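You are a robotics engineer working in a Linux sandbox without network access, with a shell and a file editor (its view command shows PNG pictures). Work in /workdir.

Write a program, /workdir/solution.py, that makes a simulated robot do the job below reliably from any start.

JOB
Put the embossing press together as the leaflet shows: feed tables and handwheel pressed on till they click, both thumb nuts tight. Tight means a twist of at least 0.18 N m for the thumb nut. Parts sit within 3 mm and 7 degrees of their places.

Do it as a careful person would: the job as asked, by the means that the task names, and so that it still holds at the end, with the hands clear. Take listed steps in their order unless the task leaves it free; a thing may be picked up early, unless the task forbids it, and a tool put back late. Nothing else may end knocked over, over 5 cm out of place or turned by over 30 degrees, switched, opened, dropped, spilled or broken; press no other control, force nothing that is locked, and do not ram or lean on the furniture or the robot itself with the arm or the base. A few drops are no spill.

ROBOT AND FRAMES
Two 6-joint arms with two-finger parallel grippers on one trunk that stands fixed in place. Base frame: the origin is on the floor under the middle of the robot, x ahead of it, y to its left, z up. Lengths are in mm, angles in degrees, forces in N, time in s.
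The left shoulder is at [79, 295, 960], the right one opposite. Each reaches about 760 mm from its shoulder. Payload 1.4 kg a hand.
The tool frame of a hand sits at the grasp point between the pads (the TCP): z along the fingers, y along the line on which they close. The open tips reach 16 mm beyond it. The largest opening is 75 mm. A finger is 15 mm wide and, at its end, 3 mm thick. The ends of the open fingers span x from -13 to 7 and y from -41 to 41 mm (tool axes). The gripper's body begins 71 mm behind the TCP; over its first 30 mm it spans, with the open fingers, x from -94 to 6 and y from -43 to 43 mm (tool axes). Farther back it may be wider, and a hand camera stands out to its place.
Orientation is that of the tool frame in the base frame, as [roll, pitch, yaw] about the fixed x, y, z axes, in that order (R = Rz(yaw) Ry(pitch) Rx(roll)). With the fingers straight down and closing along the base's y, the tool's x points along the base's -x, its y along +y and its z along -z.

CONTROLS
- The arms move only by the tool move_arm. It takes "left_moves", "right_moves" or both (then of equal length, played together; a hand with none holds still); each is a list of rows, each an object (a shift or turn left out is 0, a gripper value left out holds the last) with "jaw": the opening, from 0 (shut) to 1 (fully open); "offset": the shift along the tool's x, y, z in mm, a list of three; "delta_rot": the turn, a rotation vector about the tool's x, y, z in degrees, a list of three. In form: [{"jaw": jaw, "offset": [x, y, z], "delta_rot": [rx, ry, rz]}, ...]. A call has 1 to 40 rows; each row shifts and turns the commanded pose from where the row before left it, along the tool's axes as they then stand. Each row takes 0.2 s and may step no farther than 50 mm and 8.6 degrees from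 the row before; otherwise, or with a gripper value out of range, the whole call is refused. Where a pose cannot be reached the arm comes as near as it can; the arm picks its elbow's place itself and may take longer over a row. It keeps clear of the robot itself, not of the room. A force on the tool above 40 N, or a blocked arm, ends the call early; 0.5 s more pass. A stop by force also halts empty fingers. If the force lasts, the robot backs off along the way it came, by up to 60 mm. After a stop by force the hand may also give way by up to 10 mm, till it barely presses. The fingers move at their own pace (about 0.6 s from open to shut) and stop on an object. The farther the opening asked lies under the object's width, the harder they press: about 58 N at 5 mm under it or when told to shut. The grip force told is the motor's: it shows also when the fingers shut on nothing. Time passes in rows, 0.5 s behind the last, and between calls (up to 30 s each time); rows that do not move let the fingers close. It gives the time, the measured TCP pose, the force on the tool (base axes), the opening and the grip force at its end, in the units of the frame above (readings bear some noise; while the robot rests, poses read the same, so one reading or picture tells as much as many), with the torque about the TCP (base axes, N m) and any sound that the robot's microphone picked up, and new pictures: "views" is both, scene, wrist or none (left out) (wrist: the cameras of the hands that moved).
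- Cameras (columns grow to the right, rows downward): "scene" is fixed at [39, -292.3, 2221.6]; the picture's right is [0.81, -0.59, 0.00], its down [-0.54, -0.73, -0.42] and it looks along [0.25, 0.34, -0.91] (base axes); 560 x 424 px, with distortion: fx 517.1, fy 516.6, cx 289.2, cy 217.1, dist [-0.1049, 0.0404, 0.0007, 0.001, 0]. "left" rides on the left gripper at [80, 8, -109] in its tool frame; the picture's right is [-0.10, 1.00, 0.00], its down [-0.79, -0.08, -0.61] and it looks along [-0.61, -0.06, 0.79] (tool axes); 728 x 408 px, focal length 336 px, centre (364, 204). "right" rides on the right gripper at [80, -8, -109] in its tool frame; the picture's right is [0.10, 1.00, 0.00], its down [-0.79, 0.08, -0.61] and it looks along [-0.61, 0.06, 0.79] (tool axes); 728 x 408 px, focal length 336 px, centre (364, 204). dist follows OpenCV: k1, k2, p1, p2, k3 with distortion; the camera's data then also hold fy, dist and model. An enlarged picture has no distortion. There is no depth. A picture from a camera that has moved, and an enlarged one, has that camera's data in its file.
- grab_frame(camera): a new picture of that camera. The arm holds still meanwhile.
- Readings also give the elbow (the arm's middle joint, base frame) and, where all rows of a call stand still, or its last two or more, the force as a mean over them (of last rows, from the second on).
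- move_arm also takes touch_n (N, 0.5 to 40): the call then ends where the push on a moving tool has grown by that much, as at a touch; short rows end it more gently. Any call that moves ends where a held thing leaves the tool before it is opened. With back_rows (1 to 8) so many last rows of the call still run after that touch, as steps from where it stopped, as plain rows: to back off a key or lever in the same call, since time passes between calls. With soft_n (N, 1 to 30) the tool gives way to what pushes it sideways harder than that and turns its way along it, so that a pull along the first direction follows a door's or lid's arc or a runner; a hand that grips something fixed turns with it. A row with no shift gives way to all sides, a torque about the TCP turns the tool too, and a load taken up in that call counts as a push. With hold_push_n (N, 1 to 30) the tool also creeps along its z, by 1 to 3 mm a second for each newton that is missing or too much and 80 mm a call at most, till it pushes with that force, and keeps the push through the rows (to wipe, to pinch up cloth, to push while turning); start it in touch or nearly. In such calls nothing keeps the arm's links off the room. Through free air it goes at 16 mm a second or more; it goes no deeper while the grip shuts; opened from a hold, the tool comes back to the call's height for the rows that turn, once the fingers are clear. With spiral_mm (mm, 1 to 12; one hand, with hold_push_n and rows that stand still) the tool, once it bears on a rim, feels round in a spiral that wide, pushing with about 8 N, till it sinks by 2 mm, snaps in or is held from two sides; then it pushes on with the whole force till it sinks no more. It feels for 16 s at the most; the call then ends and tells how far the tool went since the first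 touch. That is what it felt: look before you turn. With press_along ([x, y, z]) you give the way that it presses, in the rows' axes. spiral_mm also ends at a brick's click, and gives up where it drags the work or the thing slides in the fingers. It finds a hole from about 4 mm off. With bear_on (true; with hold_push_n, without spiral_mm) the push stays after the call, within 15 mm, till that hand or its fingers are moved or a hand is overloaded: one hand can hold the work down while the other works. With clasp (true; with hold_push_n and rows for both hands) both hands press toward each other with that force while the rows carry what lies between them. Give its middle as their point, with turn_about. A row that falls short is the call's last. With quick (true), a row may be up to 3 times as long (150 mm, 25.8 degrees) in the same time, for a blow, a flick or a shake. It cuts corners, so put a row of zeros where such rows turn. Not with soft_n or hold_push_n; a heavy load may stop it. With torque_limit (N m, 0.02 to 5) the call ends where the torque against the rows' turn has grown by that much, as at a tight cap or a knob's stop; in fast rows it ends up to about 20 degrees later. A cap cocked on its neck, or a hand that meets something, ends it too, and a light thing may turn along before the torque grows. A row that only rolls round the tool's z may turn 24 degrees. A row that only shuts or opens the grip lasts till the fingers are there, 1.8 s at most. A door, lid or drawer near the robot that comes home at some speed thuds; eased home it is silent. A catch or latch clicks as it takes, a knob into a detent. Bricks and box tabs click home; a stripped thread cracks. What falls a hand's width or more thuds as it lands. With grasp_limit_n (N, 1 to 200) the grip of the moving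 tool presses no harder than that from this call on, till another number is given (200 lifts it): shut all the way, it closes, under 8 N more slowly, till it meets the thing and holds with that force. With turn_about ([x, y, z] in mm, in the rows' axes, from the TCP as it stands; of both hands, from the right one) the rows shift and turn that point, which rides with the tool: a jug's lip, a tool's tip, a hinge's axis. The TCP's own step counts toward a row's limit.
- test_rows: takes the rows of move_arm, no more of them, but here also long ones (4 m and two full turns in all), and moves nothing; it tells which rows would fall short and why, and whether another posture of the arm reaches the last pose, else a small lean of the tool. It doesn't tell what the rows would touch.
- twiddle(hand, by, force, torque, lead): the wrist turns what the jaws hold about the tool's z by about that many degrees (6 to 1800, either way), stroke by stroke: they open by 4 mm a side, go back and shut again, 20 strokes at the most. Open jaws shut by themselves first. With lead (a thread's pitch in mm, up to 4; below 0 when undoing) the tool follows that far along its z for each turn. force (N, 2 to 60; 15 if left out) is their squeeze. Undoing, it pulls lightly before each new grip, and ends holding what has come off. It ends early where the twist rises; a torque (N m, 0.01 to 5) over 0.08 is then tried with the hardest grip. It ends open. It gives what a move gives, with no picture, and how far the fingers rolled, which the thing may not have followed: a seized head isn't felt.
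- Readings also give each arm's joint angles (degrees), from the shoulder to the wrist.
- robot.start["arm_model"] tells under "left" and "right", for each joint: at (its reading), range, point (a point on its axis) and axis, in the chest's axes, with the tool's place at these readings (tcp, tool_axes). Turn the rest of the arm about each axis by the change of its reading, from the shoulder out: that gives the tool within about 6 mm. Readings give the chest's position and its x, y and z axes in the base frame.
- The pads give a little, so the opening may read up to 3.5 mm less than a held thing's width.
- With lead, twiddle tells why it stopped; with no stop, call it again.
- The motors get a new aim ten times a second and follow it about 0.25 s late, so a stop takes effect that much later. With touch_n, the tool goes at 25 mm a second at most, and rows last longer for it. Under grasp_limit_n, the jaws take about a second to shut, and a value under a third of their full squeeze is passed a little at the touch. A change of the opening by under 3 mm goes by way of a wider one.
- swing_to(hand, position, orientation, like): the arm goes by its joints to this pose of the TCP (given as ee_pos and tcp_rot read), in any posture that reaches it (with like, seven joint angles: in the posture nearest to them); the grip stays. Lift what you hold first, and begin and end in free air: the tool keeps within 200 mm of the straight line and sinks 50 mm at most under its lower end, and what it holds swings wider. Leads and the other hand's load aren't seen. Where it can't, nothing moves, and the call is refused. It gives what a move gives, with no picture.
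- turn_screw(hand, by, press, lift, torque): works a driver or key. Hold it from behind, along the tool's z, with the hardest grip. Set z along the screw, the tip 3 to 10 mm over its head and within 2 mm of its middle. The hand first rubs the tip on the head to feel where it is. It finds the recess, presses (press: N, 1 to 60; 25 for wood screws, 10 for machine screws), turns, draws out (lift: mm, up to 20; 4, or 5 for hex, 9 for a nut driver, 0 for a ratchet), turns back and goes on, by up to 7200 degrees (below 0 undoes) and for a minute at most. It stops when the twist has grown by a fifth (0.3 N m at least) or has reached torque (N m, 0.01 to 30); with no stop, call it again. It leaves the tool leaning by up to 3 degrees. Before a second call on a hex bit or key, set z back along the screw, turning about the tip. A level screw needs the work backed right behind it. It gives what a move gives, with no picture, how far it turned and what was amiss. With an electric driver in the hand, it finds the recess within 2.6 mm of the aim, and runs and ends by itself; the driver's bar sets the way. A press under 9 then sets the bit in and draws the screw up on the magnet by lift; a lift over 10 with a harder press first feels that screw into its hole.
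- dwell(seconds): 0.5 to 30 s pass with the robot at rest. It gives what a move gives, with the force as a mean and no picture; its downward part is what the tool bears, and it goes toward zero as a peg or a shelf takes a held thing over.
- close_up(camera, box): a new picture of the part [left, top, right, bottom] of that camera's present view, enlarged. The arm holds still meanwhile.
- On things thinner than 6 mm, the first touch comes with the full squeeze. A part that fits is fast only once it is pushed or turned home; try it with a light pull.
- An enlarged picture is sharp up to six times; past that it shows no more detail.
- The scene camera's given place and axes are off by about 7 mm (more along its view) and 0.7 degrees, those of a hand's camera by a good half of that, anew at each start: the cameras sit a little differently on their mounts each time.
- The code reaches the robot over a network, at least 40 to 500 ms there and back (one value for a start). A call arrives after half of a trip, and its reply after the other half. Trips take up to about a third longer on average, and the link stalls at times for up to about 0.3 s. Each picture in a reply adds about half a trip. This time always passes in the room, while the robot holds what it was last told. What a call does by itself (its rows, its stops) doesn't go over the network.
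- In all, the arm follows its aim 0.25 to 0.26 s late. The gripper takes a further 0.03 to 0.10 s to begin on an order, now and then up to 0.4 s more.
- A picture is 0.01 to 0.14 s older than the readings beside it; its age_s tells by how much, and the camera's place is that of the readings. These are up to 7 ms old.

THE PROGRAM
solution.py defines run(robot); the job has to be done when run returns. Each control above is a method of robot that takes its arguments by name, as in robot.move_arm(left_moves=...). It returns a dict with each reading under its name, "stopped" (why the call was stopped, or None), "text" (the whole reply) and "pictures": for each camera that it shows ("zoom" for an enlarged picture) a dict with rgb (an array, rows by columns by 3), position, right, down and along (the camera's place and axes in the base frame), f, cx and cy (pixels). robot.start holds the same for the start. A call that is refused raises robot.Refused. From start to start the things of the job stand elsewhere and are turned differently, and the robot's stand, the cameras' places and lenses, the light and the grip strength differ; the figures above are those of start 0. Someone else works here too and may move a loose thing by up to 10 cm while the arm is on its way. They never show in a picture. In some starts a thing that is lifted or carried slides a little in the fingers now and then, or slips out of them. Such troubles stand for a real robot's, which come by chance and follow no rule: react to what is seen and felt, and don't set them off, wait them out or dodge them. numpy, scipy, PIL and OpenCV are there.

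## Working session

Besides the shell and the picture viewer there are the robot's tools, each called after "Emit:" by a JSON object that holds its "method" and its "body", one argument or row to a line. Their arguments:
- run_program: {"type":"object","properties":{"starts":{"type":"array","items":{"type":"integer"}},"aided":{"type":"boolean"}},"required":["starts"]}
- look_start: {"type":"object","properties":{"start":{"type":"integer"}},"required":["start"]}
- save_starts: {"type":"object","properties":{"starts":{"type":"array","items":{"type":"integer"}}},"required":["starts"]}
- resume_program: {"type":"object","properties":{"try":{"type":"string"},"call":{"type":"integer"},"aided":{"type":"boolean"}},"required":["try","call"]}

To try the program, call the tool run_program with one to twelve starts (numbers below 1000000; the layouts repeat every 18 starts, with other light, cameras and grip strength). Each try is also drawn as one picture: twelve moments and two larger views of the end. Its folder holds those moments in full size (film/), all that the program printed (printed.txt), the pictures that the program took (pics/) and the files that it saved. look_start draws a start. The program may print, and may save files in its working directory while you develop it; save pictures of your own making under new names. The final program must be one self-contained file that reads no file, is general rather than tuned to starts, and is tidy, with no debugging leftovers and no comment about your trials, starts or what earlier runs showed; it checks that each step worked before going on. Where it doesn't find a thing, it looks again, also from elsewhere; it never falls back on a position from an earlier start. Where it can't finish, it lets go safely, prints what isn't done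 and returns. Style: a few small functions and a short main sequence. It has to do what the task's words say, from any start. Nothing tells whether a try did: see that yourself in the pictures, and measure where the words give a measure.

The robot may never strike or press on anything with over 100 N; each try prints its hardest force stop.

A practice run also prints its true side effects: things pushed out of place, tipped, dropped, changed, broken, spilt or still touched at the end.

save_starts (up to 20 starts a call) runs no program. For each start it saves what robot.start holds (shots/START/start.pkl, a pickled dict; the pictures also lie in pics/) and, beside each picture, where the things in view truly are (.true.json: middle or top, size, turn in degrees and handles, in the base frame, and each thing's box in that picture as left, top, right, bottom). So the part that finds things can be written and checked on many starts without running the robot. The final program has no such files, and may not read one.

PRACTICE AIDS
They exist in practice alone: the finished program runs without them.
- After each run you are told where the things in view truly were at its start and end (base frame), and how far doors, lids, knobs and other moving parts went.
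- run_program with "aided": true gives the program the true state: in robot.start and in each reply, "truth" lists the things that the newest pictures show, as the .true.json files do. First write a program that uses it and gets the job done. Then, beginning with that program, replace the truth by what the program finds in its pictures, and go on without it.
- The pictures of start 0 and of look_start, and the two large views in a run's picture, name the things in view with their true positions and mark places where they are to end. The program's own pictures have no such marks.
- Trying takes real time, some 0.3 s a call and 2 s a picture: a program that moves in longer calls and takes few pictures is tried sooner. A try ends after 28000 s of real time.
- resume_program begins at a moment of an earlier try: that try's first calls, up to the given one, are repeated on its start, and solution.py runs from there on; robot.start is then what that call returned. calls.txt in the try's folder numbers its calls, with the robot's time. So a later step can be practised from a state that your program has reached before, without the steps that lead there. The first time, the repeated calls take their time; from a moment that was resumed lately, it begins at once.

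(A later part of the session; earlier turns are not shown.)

```bash
cd /workdir/runs && for s in 84 120; do echo == $s; sed -n '/plan nut/,$p' 014_start$s/log.txt | grep -v "^   off" | cut -c1-170 | head -34; done
```

```text
== 84
plan nut right 3.48 27.3 [-1.56  0.    9.86] z [ 0.14  0.09 -0.99] x [-0.86 -0.49 -0.17] [ 22.69  13.75 137.13  21.18   5.19  23.11] [36.45 36.48 79.54 55.61  2.04  7.3 ]
   land [ 0.23 -1.21 -0.69 -0.04 -0.04 -0.16] [-0.24  0.03  0.16 -0.22  0.03 -0.09] [-1.   0.9  1.4] 
pick nut 0.75 [ 0.02  0.85 -5.94 -0.48  0.49  5.56]
   land [-0.07  0.02 -0.84 -0.04  0.12 -0.04] [ 0.    0.25 -0.06 -0.07 -0.    0.04] [-1.6 -1.2  3.5] 
shut 26.2 52.2 [-2.2 -0.1  4.4] [-0.07 -1.19  0.19  0.08  0.2  -0.08]
lifted 26.2 [-0.9  0.2 -3.2] None
   land [-0.91  0.24 -0.36 -0.2   0.05  0.14] [ 0.15  0.04  0.02  0.1   0.13 -0.01] [ 0.9 -0.7  2.6] 
measure n1a 0.85 [-0.79  0.11 -0.94  0.16  0.99 -1.5 ] 0.7 [ 1.75  0.1  -1.79  0.16 -0.33 -0.27]
   land [-1.07 -0.17 -0.33  0.08  0.35 -0.07] [-0.04  0.03  0.04  0.18 -0.26  0.08] [-0.5  0.7  1. ] 
   land [-0.16 -0.66 -0.33 -0.09  0.03 -0.03] [-0.04 -0.03  0.12 -0.01  0.05 -0.02] [-0.3  0.1  1.5] 
   land [ 0.13  0.64  0.18  0.   -0.14  0.07] [ 0.09 -0.01 -0.03 -0.08  0.09  0.01] [-3.4 -1.9  0.3] 
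measure hover 0.83 [-0.19  0.02  0.25  0.03  0.1  -0.15] 0.7 [ 0.1   0.03 -0.02 -0.25  0.18  0.09]
PECK 0 [-0.45 -1.86  7.42 -0.2  -0.16  0.25] [2.1 0.  7.6]
measure n1c 0.83 [-0.24  0.07  0.36  0.05 -0.45 -0.01] 0.68 [-1.41  1.25 -0.83 -0.18 -0.    0.28]
   land [-0.3  -0.25  1.63 -0.   -0.14  0.13] [ 0.04 -0.28  0.06  0.1   0.07 -0.11] [-1.8 -1.3  0.5] 
measure hover 0.82 [-0.01 -0.02  0.01  0.05 -0.07 -0.39] 0.69 [ 1.73 -1.7   0.73  0.11  0.02 -0.27]
PECK 0 [-1.58 -2.23  7.52 -0.14  0.09  0.38] [2.4 3.4 7.8]
measure n1c 0.81 [-0.06  0.    0.05 -0.07  0.05  0.29] 0.7 [-0.09  0.07 -0.33 -0.12  0.01 -0.04]
   land [ 0.2  -0.36  0.31  0.02  0.05 -0.27] [-0.08 -0.   -0.07  0.1  -0.01  0.19] [0.2 0.6 0.8] 
measure hover 0.83 [ 0.06 -0.03 -0.05 -0.06 -0.12 -0.32] 0.7 [ 0.26 -0.07  0.27  0.22 -0.11  0.02]
PECK 0 [ 0.23 -0.83  7.7  -0.24 -0.31  0.07] [2.4 2.5 6.5]
measure n1c 0.83 [-0.07  0.04  0.1  -0.04  0.05  0.11] 0.7 [-0.61  0.17 -0.11 -0.14  0.13 -0.07]
   land [ 0.53  0.01  1.46  0.01 -0.14 -0.16] [-0.02 -0.08 -0.21  0.18  0.1   0.13] [ 4.1  4.1 -0.3] 
   land [-0.68 -0.01 -2.34 -0.13  0.35 -0.14] [ 0.01  0.33  0.01  0.02 -0.08  0.16] [0.1 1.1 0.3] 
   land [-0.09  0.09  0.66  0.14 -0.18  0.06] [ 0.02 -0.26  0.27 -0.24 -0.01 -0.04] [-1.4  0.1  1.5] 
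measure hover 0.83 [ 0.11 -0.04 -0.15  0.05  0.13 -0.21] 0.7 [ 0.08  0.21  0.22  0.08 -0.02  0.14]
PECK 0 [ 0.76 -0.72  7.41 -0.5  -0.36 -0.08] [2.6 2.5 7.4]
measure n1c 0.83 [-0.06  0.06  0.08  0.06  0.02  0.12] 0.7 [-0.32  0.18 -0.39 -0.09  0.09 -0.03]
y0 140 [  36.38   37.4    76.42   70.95  -13.32 -103.33] [36.83 31.28 86.71 48.3   1.86  2.49] [ 37.23  37.81  75.77  72.34  15.55 108.55]
TURN 0 98.7 None 108.81506229394029 [-2.8 -3.4  1.3] [-0.03, -0.05, 0.06] 26.2
 frame 0.71 [-3.31 -3.32  0.12 -0.46  0.46  0.42] nut 0.08 [ 0.03 -0.1   7.19  0.09 -0.04  0.71] hand [-0.23 -0.83 -0.45 -0.35  0.26 -0.24]
TURN 1 118.1 None 108.92228459255286 [-3.3 -3.3  0. ] [0.02, -0.06, 0.01] 5.4
 frame 0.72 [-0.75 -0.51 -0.35 -0.06  0.07  0.07] nut 0.11 [ 0.01  0.03  5.06  0.22 -0.2   0.11] hand [-1.6  -0.49  2.44 -0.22  0.41 -0.14]
TURN 2 136.7 None 108.59289588486284 [-1.2  0.7  2.7] [-0.02, -0.05, 0.05] 0.1
== 120
plan nut right 3.49 27.3 [-1.56  0.    9.86] z [ 0.13  0.11 -0.99] x [-0.85 -0.49 -0.17] [ 22.74  13.82 137.28  20.93   5.23  23.44] [35.71 36.39 80.59 54.63  0.65  6.69]
   land [ 2.18 -0.99  2.75  0.08 -0.69 -0.02] [-0.26 -0.69 -0.02  0.01  0.16 -0.27] [-0.3 -0.4  0.7] 
pick nut 0.73 [ 0.79  0.32 -5.25 -0.67 -0.09  6.04]
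   land [ 1.24  1.94 -0.75  0.11 -0.27  0.02] [ 0.29  0.27 -0.12 -0.42  0.05  0.26] [-0.6 -0.1  5.4] 
shut 26.2 52.5 [ 0.8 -0.7  5.4] [ 0.18  1.3   0.12  0.2   0.03 -0.06]
lifted 26.2 [-0.2 -0.8 -2.6] None
   land [ 0.58 -0.93  3.39  0.36 -0.15 -0.12] [-0.23 -0.49  0.01  0.15 -0.22 -0.08] [-0.3  0.3  0.6] 
measure n1a 0.77 [-0.76  0.41  0.62 -0.11  1.07 -1.25] 0.67 [ 3.79  1.1  -0.93 -0.56 -1.29 -0.64]
   land [-1.3   1.71  3.51  0.13 -0.   -0.04] [ 0.25 -0.25 -0.42  0.6  -0.04  0.31] [1.  1.2 0.6] 
   land [ 1.47 -0.64  1.11 -0.23  0.24  0.12] [-0.17  0.45 -0.97  0.85 -0.02 -0.29] [1.7 0.7 1.1] 
   land [ 0.74 -0.77 -1.27  0.03  0.16 -0.14] [-0.2   0.2  -0.02 -0.07 -0.13 -0.03] [-0.2  0.6  1.3] 
measure hover 0.75 [-0.16  0.05  0.21 -0.13 -0.02 -0.51] 0.66 [ 0.4  -0.24 -0.07 -0.3   0.19 -0.  ]
PECK 0 [ 0.26 -1.95  8.   -0.11 -0.14 -0.07] [-1.6 -0.7  5.8]
   land [ 0.39 -0.43  1.69  0.05  0.08 -0.13] [-0.12 -0.04 -0.33  0.4  -0.08  0.03] [ 1.4  1.8 -0.2] 
measure hover 0.74 [-0.13  0.02  0.2  -0.18 -0.13 -0.04] 0.65 [ 0.11  0.2   0.16 -0.   -0.01  0.06]
PECK 0.8 [ 0.98 -0.95  7.76 -0.11 -0.06 -0.08] [2.1 2.6 7.7]
measure n1c 0.72 [-0.09  0.02  0.09 -0.18  0.08  0.17] 0.66 [ 0.16 -0.25 -0.61 -0.13 -0.04 -0.15]
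   land [-0.77  0.2  -1.66 -0.05 -0.    0.02] [ 0.1  -0.01  0.4  -0.36  0.06  0.07] [2.8 2.8 1. ] 
   land [-0.25  0.92  1.15 -0.01  0.13  0.04] [ 0.09  0.13 -0.48  0.46 -0.06  0.06] [1.1 0.4 1.2] 
   land [-0.26  0.11 -0.36 -0.05 -0.   -0.08] [ 0.05  0.01  0.06 -0.04  0.06  0.12] [0.8 0.1 1.4] 
measure hover 0.75 [ 0.07 -0.06 -0.09 -0.05 -0.04 -0.57] 0.65 [-0.17  0.16  0.5   0.25 -0.02  0.1 ]
PECK 0 [ 0.26 -1.28  7.84 -0.47 -0.15 -0.2 ] [-1.1 -0.4  6.3]
measure n1c 0.71 [-0.08  0.07  0.12 -0.11 -0.06  0.12] 0.66 [-0.65  0.3  -0.52 -0.15  0.23  0.05]
   land [ 0.63  0.25  0.43  0.07 -0.02  0.  ] [-0.04  0.07 -0.22  0.09 -0.06 -0.04] [3.9 2.4 0.3] 
   land [-0.57 -0.47 -0.59 -0.11  0.12 -0.02] [0.   0.01 0.12 0.03 0.02 0.01] [-0.4  1.   1.6] 
   land [ 0.94 -0.15 -0.06  0.07 -0.02  0.  ] [-0.11  0.1  -0.14 -0.02 -0.07 -0.1 ] [1.3 0.3 1.7] 
measure hover 0.75 [ 0.02 -0.03 -0.04  0.01 -0.07 -0.38] 0.66 [ 0.41 -0.24  0.83  0.15 -0.38 -0.08]
PECK 0 [ 0.39 -1.32  7.51 -0.67 -0.22 -0.02] [0.9 2.5 6.4]
measure n1c 0.71 [ 0.02  0.06 -0.   -0.08  0.04 -0.01] 0.65 [ 0.17 -0.26 -0.89 -0.19  0.3   0.04]
   land [-1.45 -0.88 -1.85 -0.29  0.1   0.13] [ 0.1  -0.05  0.51 -0.2   0.16 -0.06] [-3.3 -2.3 -0.2] 
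   land [-0.64 -0.37 -0.63 -0.16  0.05  0.25] [ 0.06 -0.01  0.15 -0.02  0.06 -0.2 ] [1.3 0.8 1.8] 
   land [-0.45  0.13 -1.81 -0.07  0.1   0.06] [ 0.05  0.14  0.2  -0.21 -0.01 -0.01] [1.4 1.  1. ] 
measure hover 0.75 [ 0.11 -0.08 -0.15  0.02  0.14 -0.04] 0.65 [ 0.27 -0.36  0.93  0.14 -0.23 -0.11]
PECK 0 [ 0.25 -0.93  7.69 -0.2  -0.24  0.07] [1.6 1.9 7.8]
```

```bash
cd /workdir/runs && for s in 102 138; do echo == $s; sed -n '/plan wheel/,$p' 014_start$s/log.txt | grep -v "^   off" | cut -c1-170 | head -42; done
```

```text
== 102
plan wheel right 6.6 47.3 [ 6.89 -0.    5.79] z [ 0.    0.77 -0.64] x [ 0.01 -0.64 -0.77] [ -10.76   26.45  125.43   41.33  -47.57 -105.75] [ 19.88  27.47 122.7    8.18 -
   land [ 1.33  0.6   1.74  0.41 -0.16 -0.21] [-0.06 -0.07 -0.21  0.14 -0.45  0.08] [-0.5  1.2  2.2] 
pick wheel 0.59 [-6.44  6.89 -2.65  0.49 -0.52  0.77]
   land [ 0.07  0.38  0.58  0.21  0.26 -0.2 ] [-0.02  0.05 -0.15  0.22 -0.2   0.22] [0.7 0.8 1.8] 
shut 46.3 52.1 [ 1.6 -2.1  2.3] [-0.03  0.7  -0.37  0.1  -0.19 -0.02]
lifted 46.3 [ 0.1  0.9 -3.8] None
   land [ 2.59 -0.96  1.47  0.14 -0.75 -0.05] [-0.25 -0.23  0.06 -0.35  0.01 -0.31] [-1.4  0.1  0.6] 
measure wheela 0.63 [-0.48 -0.17  1.36  0.18 -0.37 -0.21] 0.47 [ 5.14  3.07 12.89  3.87  1.14 -2.12]
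   land [-1.08  0.42 -1.78  0.05  0.64  0.05] [ 0.02  0.47 -0.25  0.31 -0.22  0.09] [-2.3 -0.8  1.2] 
   land [ 2.03  1.12  2.43  0.33 -0.75  0.02] [ 0.04 -0.34  0.11 -0.65 -0.09  0.09] [-5.  -1.   0.4] 
   land [-1.56 -1.17 -0.62 -0.17  0.41  0.03] [-0.1  -0.    0.01  0.6  -0.01 -0.21] [-0.7 -0.4 -0.2] 
measure hover 0.66 [ 0.11 -0.02  0.27  0.07  1.66  0.01] 0.35 [ 4.2   1.43  1.9   0.16 -0.39 -1.48]
   land [-0.17 -1.6  -1.12  0.08  0.2  -0.4 ] [-0.26  0.07  0.33 -0.44 -0.06  0.29] [-0.8 -0.6  0.8] 
   land [ 0.02 -0.49 -0.44 -0.13  0.17 -0.29] [-0.02 -0.01  0.08 -0.14  0.18  0.33] [-1.1 -0.3  1.5] 
measure wheelc 0.67 [ 0.12 -0.03  0.01  0.07  0.67  0.03] 0.29 [-3.77  2.42 -1.61 -0.65 -0.58  1.04]
PECK 0 [ 8.95  3.15  1.68 -0.75  0.4  -1.24] [-2.4 -3.5  0.8]
   land [ 1.12  0.14 -0.11 -0.08 -0.02  0.  ] [-0.    0.17 -0.31  0.18  0.07 -0.06] [-3.5 -0.8  0.7] 
   land [ 0.17  1.51  2.37  0.1  -0.27  0.18] [ 0.21 -0.37 -0.05  0.09 -0.01  0.06] [-2.8  0.   0.8] 
   land [-0.3   0.52  0.68  0.11 -0.22  0.36] [ 0.05 -0.08 -0.04  0.2  -0.17 -0.42] [-0.7 -1.2 -0.3] 
measure hover 0.68 [-0.02 -0.02 -0.05  0.31 -0.22 -0.2 ] 0.37 [ 5.24  1.98 -1.63 -0.31  0.44 -2.66]
   land [ 0.6   0.71 -0.86 -0.09 -0.18 -0.2 ] [ 0.16  0.11  0.16 -0.72  0.29  0.4 ] [-1.5 -1.3  0. ] 
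   land [-0.64 -0.19 -0.59 -0.03  0.23  0.16] [-0.03  0.14 -0.14  0.41 -0.12 -0.23] [-1.8 -1.4  1.7] 
   land [ 0.21  0.1   0.23  0.13 -0.09 -0.14] [-0.02 -0.06  0.18 -0.41 -0.03  0.23] [-3.5 -0.1  1.1] 
measure wheelc 0.66 [ 0.05  0.05 -0.28  0.06 -0.73 -0.24] 0.39 [-3.85  0.12  0.72 -0.32 -0.38  0.96]
PECK 0.8 [11.25  3.28 -0.98 -0.96  0.34 -1.81] [-0.9 -6.4  1.8]
   land [ 1.78 -0.32  0.95  0.18 -0.3  -0.02] [-0.18 -0.   -0.15 -0.07 -0.14 -0.16] [-1.2 -0.5  0. ] 
   land [ 0.12 -1.01 -0.37 -0.07  0.1  -0.05] [-0.15  0.06 -0.07  0.25 -0.01 -0.17] [-3.4 -1.8  0.2] 
measure hover 0.68 [-0.08 -0.   -0.08  0.12 -0.69 -0.2 ] 0.36 [ 0.18 -1.95  0.72  0.14 -0.    0.21]
   land [-0.01  0.55  0.1  -0.03  0.14  0.04] [ 0.08  0.07 -0.19  0.22  0.01  0.06] [-3.6  0.5  0.6] 
measure wheelc 0.66 [ 0.09  0.04 -0.05  0.03  0.2  -0.33] 0.33 [-1.71 -1.33 -0.24 -0.26  0.48  0.5 ]
PECK -0.8 [ 7.67  1.18 -1.35  0.42 -0.24 -0.76] [-1.1 -3.7  0.1]
press 3 [ 7.57  0.91 -2.61 -0.76 -0.95 -1.31] [-3.  -3.9  1.3] [-0.02, -0.08, 0.02]
press 6 [ 7.26  0.76 -2.29 -0.5  -0.78 -1.01] [-0.2 -5.4  0.3] [-0.08, -0.03, 0.03]
press 9 [ 6.36  0.58 -2.11 -0.62 -0.67 -1.05] [-1.9 -8.7  0.2] [-0.1, -0.04, 0.06]
press 12 [ 5.84  0.52 -1.72 -0.43 -0.59 -0.78] [ -0.7 -10.1  -0.7] [-0.19, -0.02, 0.05]
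measure wheeld 0.69 [ 0.24 -0.04 -0.11  0.21  0.67 -0.29] 0.33 [ 0.34 -3.    0.21  0.14  0.31 -0.71]
== 138
plan wheel right 6.59 47.3 [ 6.89 -0.    5.79] z [ 0.    0.76 -0.65] x [ 0.   -0.65 -0.76] [ -10.8    26.72  124.94   41.8   -47.73 -105.71] [ 19.92  27.54 122.16   9.29 
   land [ 0.6  -0.15  1.28 -0.01 -0.23 -0.09] [-0.03 -0.28  0.01 -0.01 -0.05  0.09] [-0.2  0.1  1.6] 
pick wheel 0.61 [-7.53  5.91 -3.85 -0.05 -0.15  1.1 ]
   land [0.77 0.9  0.61 0.05 0.14 0.21] [ 0.21  0.15 -0.42  0.44 -0.02 -0.02] [ 0.8 -0.7  2.2] 
shut 46.2 52.0 [ 0.5 -0.6  0.7] [-0.41  0.89 -0.98  0.1   0.06  0.27]
lifted 46.2 [-2.1  0.2 -2.7] None
   land [ 0.98 -1.07 -0.47  0.01  0.03 -0.02] [-0.23  0.22 -0.23  0.25 -0.08 -0.28] [0.4 0.7 0.9] 
measure wheela 0.73 [-1.87 -0.04  1.    0.57  0.87 -0.4 ] 0.42 [-0.94  2.23  0.47 -0.75 -0.59  0.49]
   land [-0.09 -0.05  1.03  0.01 -0.36 -0.  ] [ 0.04 -0.36  0.32 -0.31  0.11  0.01] [-1.8 -1.5  1.4] 
   land [-0.25 -0.44 -0.28 -0.08  0.18 -0.1 ] [-0.04  0.03 -0.03  0.14  0.04  0.07] [-2.3 -0.9  0. ] 
measure hover 0.74 [ 0.09  0.05 -0.09  0.27  0.33 -0.39] 0.47 [-2.25  2.75  0.77  0.97  0.24  0.66]
   land [ 2.37 -0.1   1.98  0.3  -0.46  0.  ] [-0.2  -0.15 -0.2  -0.02 -0.2  -0.22] [-1.  -0.4  0.2] 
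   land [ 0.78 -1.01  0.38  0.22  0.01 -0.36] [-0.26 -0.08  0.16 -0.32 -0.17  0.24] [-4.4 -1.7  0.7] 
   land [-1.4  -1.02 -1.05 -0.09  0.07  0.1 ] [-0.08 -0.    0.26  0.05 -0.   -0.29] [-0.3  0.4 -0.4] 
measure wheelc 0.76 [ 0.12  0.   -0.08  0.2   0.14 -0.4 ] 0.46 [-0.12  0.49  0.48 -0.05 -0.03  0.13]
PECK 0 [ 8.44  1.53  1.09  0.44 -0.1  -0.61] [-2.  -3.1  1.8]
   land [ 0.43 -0.56  0.57  0.09  0.03 -0.19] [-0.14 -0.09  0.03 -0.03 -0.07  0.13] [-1.2 -0.3  0.5] 
   land [-0.65 -0.66 -0.74 -0.11  0.23 -0.07] [-0.05  0.07  0.03  0.15  0.03  0.01] [-4.8 -1.   0.7] 
   land [-0.97 -0.57 -0.73 -0.01  0.17 -0.14] [-0.05 -0.03  0.27 -0.2  -0.01  0.15] [-5.1 -0.4  1.3] 
measure hover 0.77 [-0.36 -0.06  0.26  0.41 -0.74 -0.17] 0.39 [ 0.67 -1.19 -0.91 -0.71 -0.13 -0.05]
   land [ 2.58  2.22  1.67  0.01 -0.49  0.08] [ 0.28 -0.02 -0.44 -0.16  0.19  0.21] [-1.9 -1.6  1.2] 
   land [-1.18  0.8  -0.67 -0.18  0.12  0.25] [ 0.23  0.08 -0.05  0.19  0.12 -0.09] [-1.8 -0.7  0.3] 
   land [ 0.18  0.6  -0.41  0.11 -0.29  0.01] [ 0.08 -0.02  0.27 -0.64  0.    0.1 ] [-3.9 -1.1  0.9] 
measure wheelc 0.79 [-0.18  0.03  0.04  0.5  -0.79 -0.55] 0.44 [-0.7   1.44  1.18  0.68 -0.05  0.36]
PECK 0.8 [ 7.85  1.52  1.62  0.61  0.09 -0.89] [-2.9 -4.1  1.4]
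press 3 [ 7.72  0.56 -1.45 -0.69 -0.71 -1.23] [-0.3 -3.2  1.3] [-0.08, 0.0, 0.03]
press 6 [ 7.33  0.56 -0.92 -0.54 -0.63 -1.18] [ 0.2 -6.   0.3] [-0.12, 0.0, 0.0]
press 9 [ 6.53  0.52 -0.77 -0.31 -0.44 -0.81] [-1.3 -7.6 -0.1] [-0.12, -0.03, -0.04]
press 12 [ 5.84  0.45 -0.14 -0.45 -0.33 -1.05] [  0.2 -10.4  -1.1] [-0.07, -0.01, 0.05]
measure wheeld 0.77 [ 0.69 -0.03 -0.43  0.37  1.65 -0.44] 0.46 [ 0.65  0.08  0.2   0.24  0.17 -0.54]
```

```bash
cd /workdir && ls && ls dev src runs | head -150 && wc -l src/* dev/*.py
```

```text
__pycache__
dev
pics
runs
shots
solution.py
src
start0
dev:
a.png
all_left0.png
all_left1.png
all_right0.png
all_right1.png
all_scene0.png
all_scene1.png
an1.npy
an1.py
an2.py
an3.py
b.png
base.py
build.sh
cal.py
cal2.py
cal3.py
cal4.py
cal5.py
cal6.py
cal7.py
dbg.py
e1.py
e2.py
ex.py
frame.pkl
lib.py
m.py
ov.py
t.py
truth.py
vis.py
x.sh
x1.py

runs:
002_start1
003_start5
004_start5
005_start12
006_start12
007_start12
008_start1
008_start12
009_start30
010_start12
011_start12
012_start102
012_start12
012_start120
012_start138
012_start30
012_start48
012_start66
012_start84
013_start102
013_start12
013_start120
013_start174
013_start30
013_start48
013_start66
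013_start84
014_start102
014_start12
014_start120
014_start138
014_start30
014_start48
014_start84

src:
10_geometry.py
20_vision.py
40_hand.py
50_plan.py
   200 src/10_geometry.py
   112 src/20_vision.py
   143 src/40_hand.py
    70 src/50_plan.py
    19 dev/an1.py
    14 dev/an2.py
    13 dev/an3.py
    72 dev/base.py
    55 dev/cal.py
    43 dev/cal2.py
    29 dev/cal3.py
    52 dev/cal4.py
    26 dev/cal5.py
    33 dev/cal6.py
    12 dev/cal7.py
    16 dev/dbg.py
    20 dev/e1.py
   108 dev/e2.py
     6 dev/ex.py
   525 dev/lib.py
    19 dev/m.py
    17 dev/ov.py
    17 dev/t.py
    14 dev/truth.py
   128 dev/vis.py
   133 dev/x1.py
  1896 total
```

```bash
cd /workdir && cat src/10_geometry.py src/20_vision.py
```

```text
"""Puts the embossing press together.

Every part is a union of convex solids. The solids serve twice: their edges are
fitted to the hand cameras' pictures, and they keep planned hand poses clear.
Poses are 4x4 matrices in the base frame, in mm; angles are in degrees.
"""
from dataclasses import dataclass
from functools import lru_cache
from itertools import product

import cv2
import numpy as np
from scipy.optimize import least_squares
from scipy.spatial import ConvexHull
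from scipy.spatial.transform import Rotation


# ---------------------------------------------------------------- poses and solids

def pose(p=(0, 0, 0), R=np.eye(3)):
    T = np.eye(4)
    T[:3, :3], T[:3, 3] = R, p
    return T


def shift(x=0, y=0, z=0):
    return pose((x, y, z))


def spin(vector):
    """The rotation by a vector in radians, as a pose."""
    return pose(R=cv2.Rodrigues(np.asarray(vector, float))[0])


def turn(axis, degrees):
    return spin(np.eye(3)["xyz".index(axis)] * np.radians(degrees))


def inv(T):
    return pose(-T[:3, :3].T @ T[:3, 3], T[:3, :3].T)


def apply(T, points):
    return np.asarray(points, float) @ T[:3, :3].T + T[:3, 3]


def gap(A, B):
    """The shift and the turn (radians) that lead from pose B to pose A, in base axes."""
    return np.r_[A[:3, 3] - B[:3, 3], Rotation.from_matrix(A[:3, :3] @ B[:3, :3].T).as_rotvec()]


def nudge(T, step):
    return pose(T[:3, 3] + step[:3], spin(step[3:])[:3, :3] @ T[:3, :3])


def moved(T, by):
    return pose(by) @ T


def unit(v):
    return v / (np.linalg.norm(v, axis=-1, keepdims=True) + 1e-12)


def angle(a, b):
    return np.degrees(np.arccos(np.clip(unit(a) @ unit(b), -1, 1)))


def box(x0, x1, y0, y1, z0, z1):
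    return np.array(list(product((x0, x1), (y0, y1), (z0, z1))), float)


def ring(radius, z, x=0, y=0, sides=28):
    a = np.arange(sides) * 2 * np.pi / sides
    return np.c_[x + radius * np.cos(a), y + radius * np.sin(a), np.full(sides, float(z))]


def rod(radius, z0, z1, x=0, y=0, sides=28):
    return np.vstack([ring(radius, z, x, y, sides) for z in (z0, z1)])


def along_x(points):
    return points[:, [2, 0, 1]]


def prism(x0, x1, outline):
    return np.array([(x, y, z) for x in (x0, x1) for y, z in outline], float)


def paired(solids):
    return solids + [s * [-1, -1, 1] for s in solids]


class Shape:
    """Convex solids and lines drawn on them, with sample points along all their edges."""

    def __init__(self, solids, lines=(), spacing=1.5):
        self.solids, self.planes, edges = solids, [], []
        self.corners = np.vstack([*solids, *(points for points, _ in lines)])
        self.middle, self.half = (self.corners.min(0) + self.corners.max(0)) / 2, np.ptp(self.corners, axis=0) / 2
        self.radius = np.linalg.norm(self.half)
        for corners in solids:
            hull = ConvexHull(corners)
            normals = hull.equations[:, :3]
            self.planes.append(np.unique(hull.equations.round(5) + 0.0, axis=0))
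            edges += [(*corners[np.delete(hull.simplices[f], k)], normals[f], normals[g])
                      for (f, k), g in np.ndenumerate(hull.neighbors)
                      if g > f and normals[f] @ normals[g] < 0.9999]
        edges += [(points[i - 1], points[i], normal, normal) for points, normal in lines
                  for i in range(len(points) == 2, len(points))]
        samples = [(a + (b - a) * (k + 0.5) / n, unit(b - a), left, right) for a, b, left, right in edges
                   for n in [max(1, round(np.linalg.norm(b - a) / spacing))] for k in range(n)]
        P, D, A, B = np.array(samples, float).transpose(1, 0, 2)
        cos = (A * B).sum(1, keepdims=True)
        over_a = self.depth(P + 0.05 * A - 0.15 * unit(B - cos * A)) > 0
        over_b = self.depth(P + 0.05 * B - 0.15 * unit(A - cos * B)) > 0
        beyond = self.depth(P + 0.1 * (A + B)) > 0
        real = ~(over_a | over_b | beyond) | ((over_a != over_b) & beyond)
        self.points, self.runs, self.faces = P[real], D[real], (A[real], B[real])
        self.round = ((cos > 0.86) & (cos < 0.9999))[real, 0]

    def depth(self, points):
        """How deep the points lie inside; below zero outside."""
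        inside = [-(points @ q[:, :3].T + q[:, 3]).max(-1) for q in self.planes]
        return np.max(inside + [np.full(points.shape[:-1], -1e3)], axis=0)

    def hides(self, eye, points, grown=-0.12):
        hidden = np.zeros(len(points), bool)
        for q in self.planes:
            rate = (points - eye) @ q[:, :3].T + 1e-12
            t = (grown - q[:, :3] @ eye - q[:, 3]) / rate
            hidden |= np.where(rate < 0, t, 0).max(1) < np.where(rate > 0, t, 1).min(1).clip(max=1)
        return hidden

    def edges_from(self, eye, outline_only=False):
        """The indices of the edge samples that show from a point."""
        a, b = (((eye - self.points) * normal).sum(1) > 0 for normal in self.faces)
        facing = np.flatnonzero(np.where(self.round | outline_only, a != b, a | b))
        return facing[~self.hides(eye, self.points[facing])]


def clearance(shape, T, obstacles, enough=12):
    """The smallest distance from a shape to any of the (shape, pose) obstacles, up to `enough`."""
    for other, U in obstacles:
        if np.linalg.norm(apply(T, shape.middle) - apply(U, other.middle)) < shape.radius + other.radius + enough:
            for a, b, relative in ((shape, other, inv(U) @ T), (other, shape, inv(T) @ U)):
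                points = apply(relative, a.points)
                points = points[(np.abs(points - b.middle) < b.half + max(enough, 0)).all(1)]
                enough = min(enough, -b.depth(points).max(initial=-enough))
    return enough


# ---------------------------------------------------------------- the kit and the gripper
# The frame's origin is under the middle of its base; x runs along the rollers, z up.

def frame_shape():
    half = [box(44.1, 56, -21.5, 21.5, 12, 25.2),
            np.vstack([rod(3, 77.2, 94, 50, 13.5, 16), ring(1.6, 96, 50, 13.5, 16)])]
    for s in (1, -1):
        half += [prism(44.1, 56, [(s * 5.5, 25.2), (s * 21.5, 25.2), (s * 21.5, 77.2), (s * 7.5, 77.2), (s * 5.5, 75.2)]),
                 prism(44.1, 56, [(s * 21.5, 12), (s * 30, 12), (s * 21.5, 34)]),
                 box(s * 29.7, s * 32.5, 13.6, 60.6, 12, 16.5),
                 box(-29.7, 29.7, 37.1 + s * 20.7, 37.1 + s * 23.5, 12, 16.5)]
    return Shape([box(-62, 62, -66, 66, 0.7, 12)] + paired(half), spacing=2)


ROLLER = [along_x(rod(13.95, -36.1, 36.1)), along_x(rod(8, -43, 43))]
SHAPES = {
    "frame": frame_shape(),
    "table": Shape([box(-29, 29, -20, 20, -15.2, 15.2)]),
    "steel": Shape(ROLLER + [along_x(rod(5, -62, 63)), along_x(rod(7.9, 63, 66)),
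                             along_x(np.vstack([rod(4, 66, 76.4), ring(2.8, 77.9)]))]),
    "brass": Shape(ROLLER + [along_x(rod(5, -62, 62))]),
    "block": Shape([box(-7.1, 7.1, -4.95, 4.95, -9.5, 9.5)] + paired([box(7.1, 10.7, -10, 10, -5.85, 5.85)]), spacing=1),
    "bridge": Shape([box(-64, 64, -21.9, 21.9, 0, 7.9)] + paired([box(45.5, 54.5, -4.3, 4.3, -11.6, 0)]),
                    [(ring(3.5, 7.9, 50 * s, 13.5 * s, 16), (0, 0, 1)) for s in (1, -1)]),
    "nut": Shape([apply(turn("z", 15), rod(14.15, -6, 6, sides=12)), rod(7, -10, -6)],
                 [(ring(3.4, 6, sides=12), (0, 0, 1)), (ring(3.4, -10, sides=12), (0, 0, -1))], spacing=1),
    "wheel": Shape([along_x(apply(turn("z", 11.25), np.vstack([rod(23.85, -8.6, 6.6, sides=16), ring(23.5, 8.6, sides=16)])))],
                   [(along_x(ring(4.3, -8.6)), (-1, 0, 0)), (along_x(ring(9, 9.3)), (1, 0, 0))]),
    "board": Shape([box(-110, 110, -285, 285, -6, 0)], spacing=5),
    "bench": Shape([box(-900, 900, -900, 900, -200, -6)], spacing=900),
    "rest": Shape([box(-18, 18, -32, 32, 0, 14)], spacing=4),
}

FINGER_LINES = [[(7, 1.95, 13), (7.4, 5.15, -6)], [(7.4, 5.9, -12), (7.4, 16, -36)],
                [(-15.7, 0.6, 9), (-37.6, 0.6, -25)], [(6, 0.6, 15), (6, 2.6, 15)]]
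FINGER_SECTIONS = [(15, -4, 2.5), (-9, -26, 5.7), (-35, -62, 15.5), (-46, -94, 20.5), (-60, -94, 21)]  # z, back, thickness


def on_both_fingers(points, opening):
    return [(np.array(points, float) + [0, opening / 2, 0]) * [1, s, 1] for s in (1, -1)]


@lru_cache(None)
def gripper_shape(opening, whole=False):
    """The fingers and their body; the whole hand also has the camera and the wrist."""
    sections = [list(product((7.3, back), (0, thick), (z,))) for z, back, thick in FINGER_SECTIONS]
    fingers = [s for a, b in zip(sections, sections[1:]) for s in on_both_fingers(a + b, opening)]
    rest = [box(0, 104, -24, 24, -135, -100), box(-82, -6, -38, 38, -240, -100)] if whole else []
    return Shape(fingers + [box(-94, 0, -43, 43, -100, -54)] + rest, spacing=4)


# ---------------------------------------------------------------- fitting shapes to pictures

class View:
    """A hand camera's picture. `eye` is the camera's pose; `screens` are (shape, pose) that hide things."""

    def __init__(self, picture, eye, screens=()):
        self.rgb, self.f, self.eye, self.screens = picture["rgb"], picture["f"], eye, list(screens)
        self.centre = np.array([picture["cx"], picture["cy"]]) - 0.5
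        self.size = np.array(self.rgb.shape[1::-1])
        self.image = np.log(cv2.GaussianBlur(self.rgb.astype(np.float32), (0, 0), 0.7) + 25)
        self.cache = {}

    def pixels(self, points):
        local = apply(inv(self.eye), points)
        return self.f * local[..., :2] / np.maximum(local[..., 2:], 1) + self.centre

    def ray(self, pixel):
        return unit(self.eye[:3, :3] @ np.r_[(pixel - self.centre) / self.f, 1])

    def shows(self, points, screens=()):
        u = self.pixels(points)
        free = (u > 3).all(1) & (u < self.size - 4).all(1)
        for shape, T in [*self.screens, *screens]:
            if free.any():
                free[free] = ~shape.hides(apply(inv(T), self.eye[:3, 3]), apply(inv(T), points[free]), 0.5)
        return free

    def edges(self, shape, T, screens=(), outline_only=False):
        """The visible edge samples: their indices, pixels and normals in the picture."""
        k = shape.edges_from(apply(inv(T), self.eye[:3, 3]), outline_only)
        k = k[self.shows(apply(T, shape.points[k]), screens)]
        u = self.pixels(apply(T, shape.points[k]))
        run = unit(self.pixels(apply(T, shape.points[k] + 0.1 * shape.runs[k])) - u)
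        return k, u, run[:, ::-1] * [-1, 1]

    def steps(self, u, normals, reach):
        """Where the colour steps along each normal, and by how much."""
        r = np.arange(-reach - 2, reach + 3)
        profile = 0
        for aside in (-1.5, 0, 1.5):
            grid = ((u + aside * normals[:, ::-1] * [1, -1])[:, None] + r[:, None] * normals[:, None]).astype(np.float32)
            profile = profile + cv2.remap(self.image, grid, None, cv2.INTER_LINEAR, borderMode=cv2.BORDER_REPLICATE) / 3
        slope = np.linalg.norm(profile[:, 2:] - profile[:, :-2], axis=2)
        a, b, c = slope[:, :-2], slope[:, 1:-1], slope[:, 2:]
        peak = (b > a) & (b >= c)
        return r[2:-2] + peak * 0.5 * (a - c) / np.minimum(a - 2 * b + c, -1e-9), peak * b


@dataclass
class Fit:
    T: np.ndarray
    score: float = 0.0
    weight: np.ndarray = None


def fit(view, shape, T, doubt=(20, 20, 20, 10, 10, 10), axes=np.eye(3), screens=(), ranges=(6, 3.5, 2, 1.2),
        contrast=0.12, outline_only=False, expected=None):
    """Pull a shape's edges onto the picture's. `doubt` is the spread of the expected pose along and about `axes`."""
    expected = T if expected is None else expected
    both = np.kron(np.eye(2), axes)
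    prior = both @ np.diag(12 / np.r_[doubt[:3], np.radians(doubt[3:])] ** 2) @ both.T
    R, eye = view.eye[:3, :3], view.eye[:3, 3]
    for spread in ranges:
        k, start, normals = view.edges(shape, T, screens, outline_only)
        if len(k) < 12:
            return Fit(T)
        at, strength = view.steps(start, normals, int(2.5 * spread) + 1)
        strength = strength ** 2 / (strength ** 2 + contrast ** 2)
        for _ in range(5):
            points = apply(T, shape.points[k])
            off = at - ((view.pixels(points) - start) * normals).sum(1)[:, None]
            pull = strength * np.exp(-0.5 * (off / spread) ** 2)
            best = np.arange(len(k)), pull.argmax(1)
            local = (points - eye) @ R
            rate = (np.c_[normals, -(normals * local[:, :2]).sum(1) / local[:, 2]] * view.f / local[:, 2:]) @ R.T
            J = np.c_[rate, np.cross(points - T[:3, 3], rate)]
            weighted = J.T * pull[best] / spread ** 2
            T = nudge(T, np.linalg.solve(weighted @ J + prior, weighted @ off[best] + prior @ gap(expected, T)))
    return Fit(T, pull[best].mean(), weighted @ J)


def edge_maps(view, bins=8):
    """For each direction of a normal, how much of an edge lies near each pixel."""
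    if "edges" not in view.cache:
        gx, gy = (cv2.Sobel(view.image, -1, k, 1 - k) / 4 for k in (1, 0))
        maps = []
        for a in np.arange(bins) * np.pi / bins:
            across, along = (np.linalg.norm(gx * np.cos(b) + gy * np.sin(b), axis=2) for b in (a, a + np.pi / 2))
            m = np.maximum(across - 1.5 * along, 0).astype(np.float32) ** 2
            maps.append(cv2.GaussianBlur(cv2.dilate(m / (m + 0.15 ** 2), np.ones((3, 3))), (0, 0), 1.5))
        view.cache["edges"] = np.pad(maps, ((0, 0), (PAD, PAD), (PAD, PAD)))
    return view.cache["edges"]


PAD = 160


def slide(view, shape, T, reach, screens=()):
    """Shift a shape across the picture, by up to `reach` pixels, to where its edges match best."""
    maps, reach = edge_maps(view), min(int(reach), PAD)
    _, u, normals = view.edges(shape, T, screens)
    every = len(u) // 250 + 1
    bins = np.round(np.arctan2(normals[:, 1], normals[:, 0]) / np.pi * len(maps)).astype(int) % len(maps)
    votes = np.zeros((2 * reach + 1,) * 2, np.float32)
    for (x, y), b in zip(u[::every].round().astype(int) + PAD, bins[::every]):
        votes += maps[b, y - reach:y + reach + 1, x - reach:x + reach + 1]
    y, x = np.unravel_index(votes.argmax(), votes.shape)
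    eye, centre = view.eye[:3, 3], apply(T, shape.middle)
    swing = spin(np.cross(unit(centre - eye), view.ray(view.pixels(centre) + [x - reach, y - reach])))
    return Fit(pose(eye) @ swing @ pose(-eye) @ T, votes.max() / max(len(u[::every]), 12))
```

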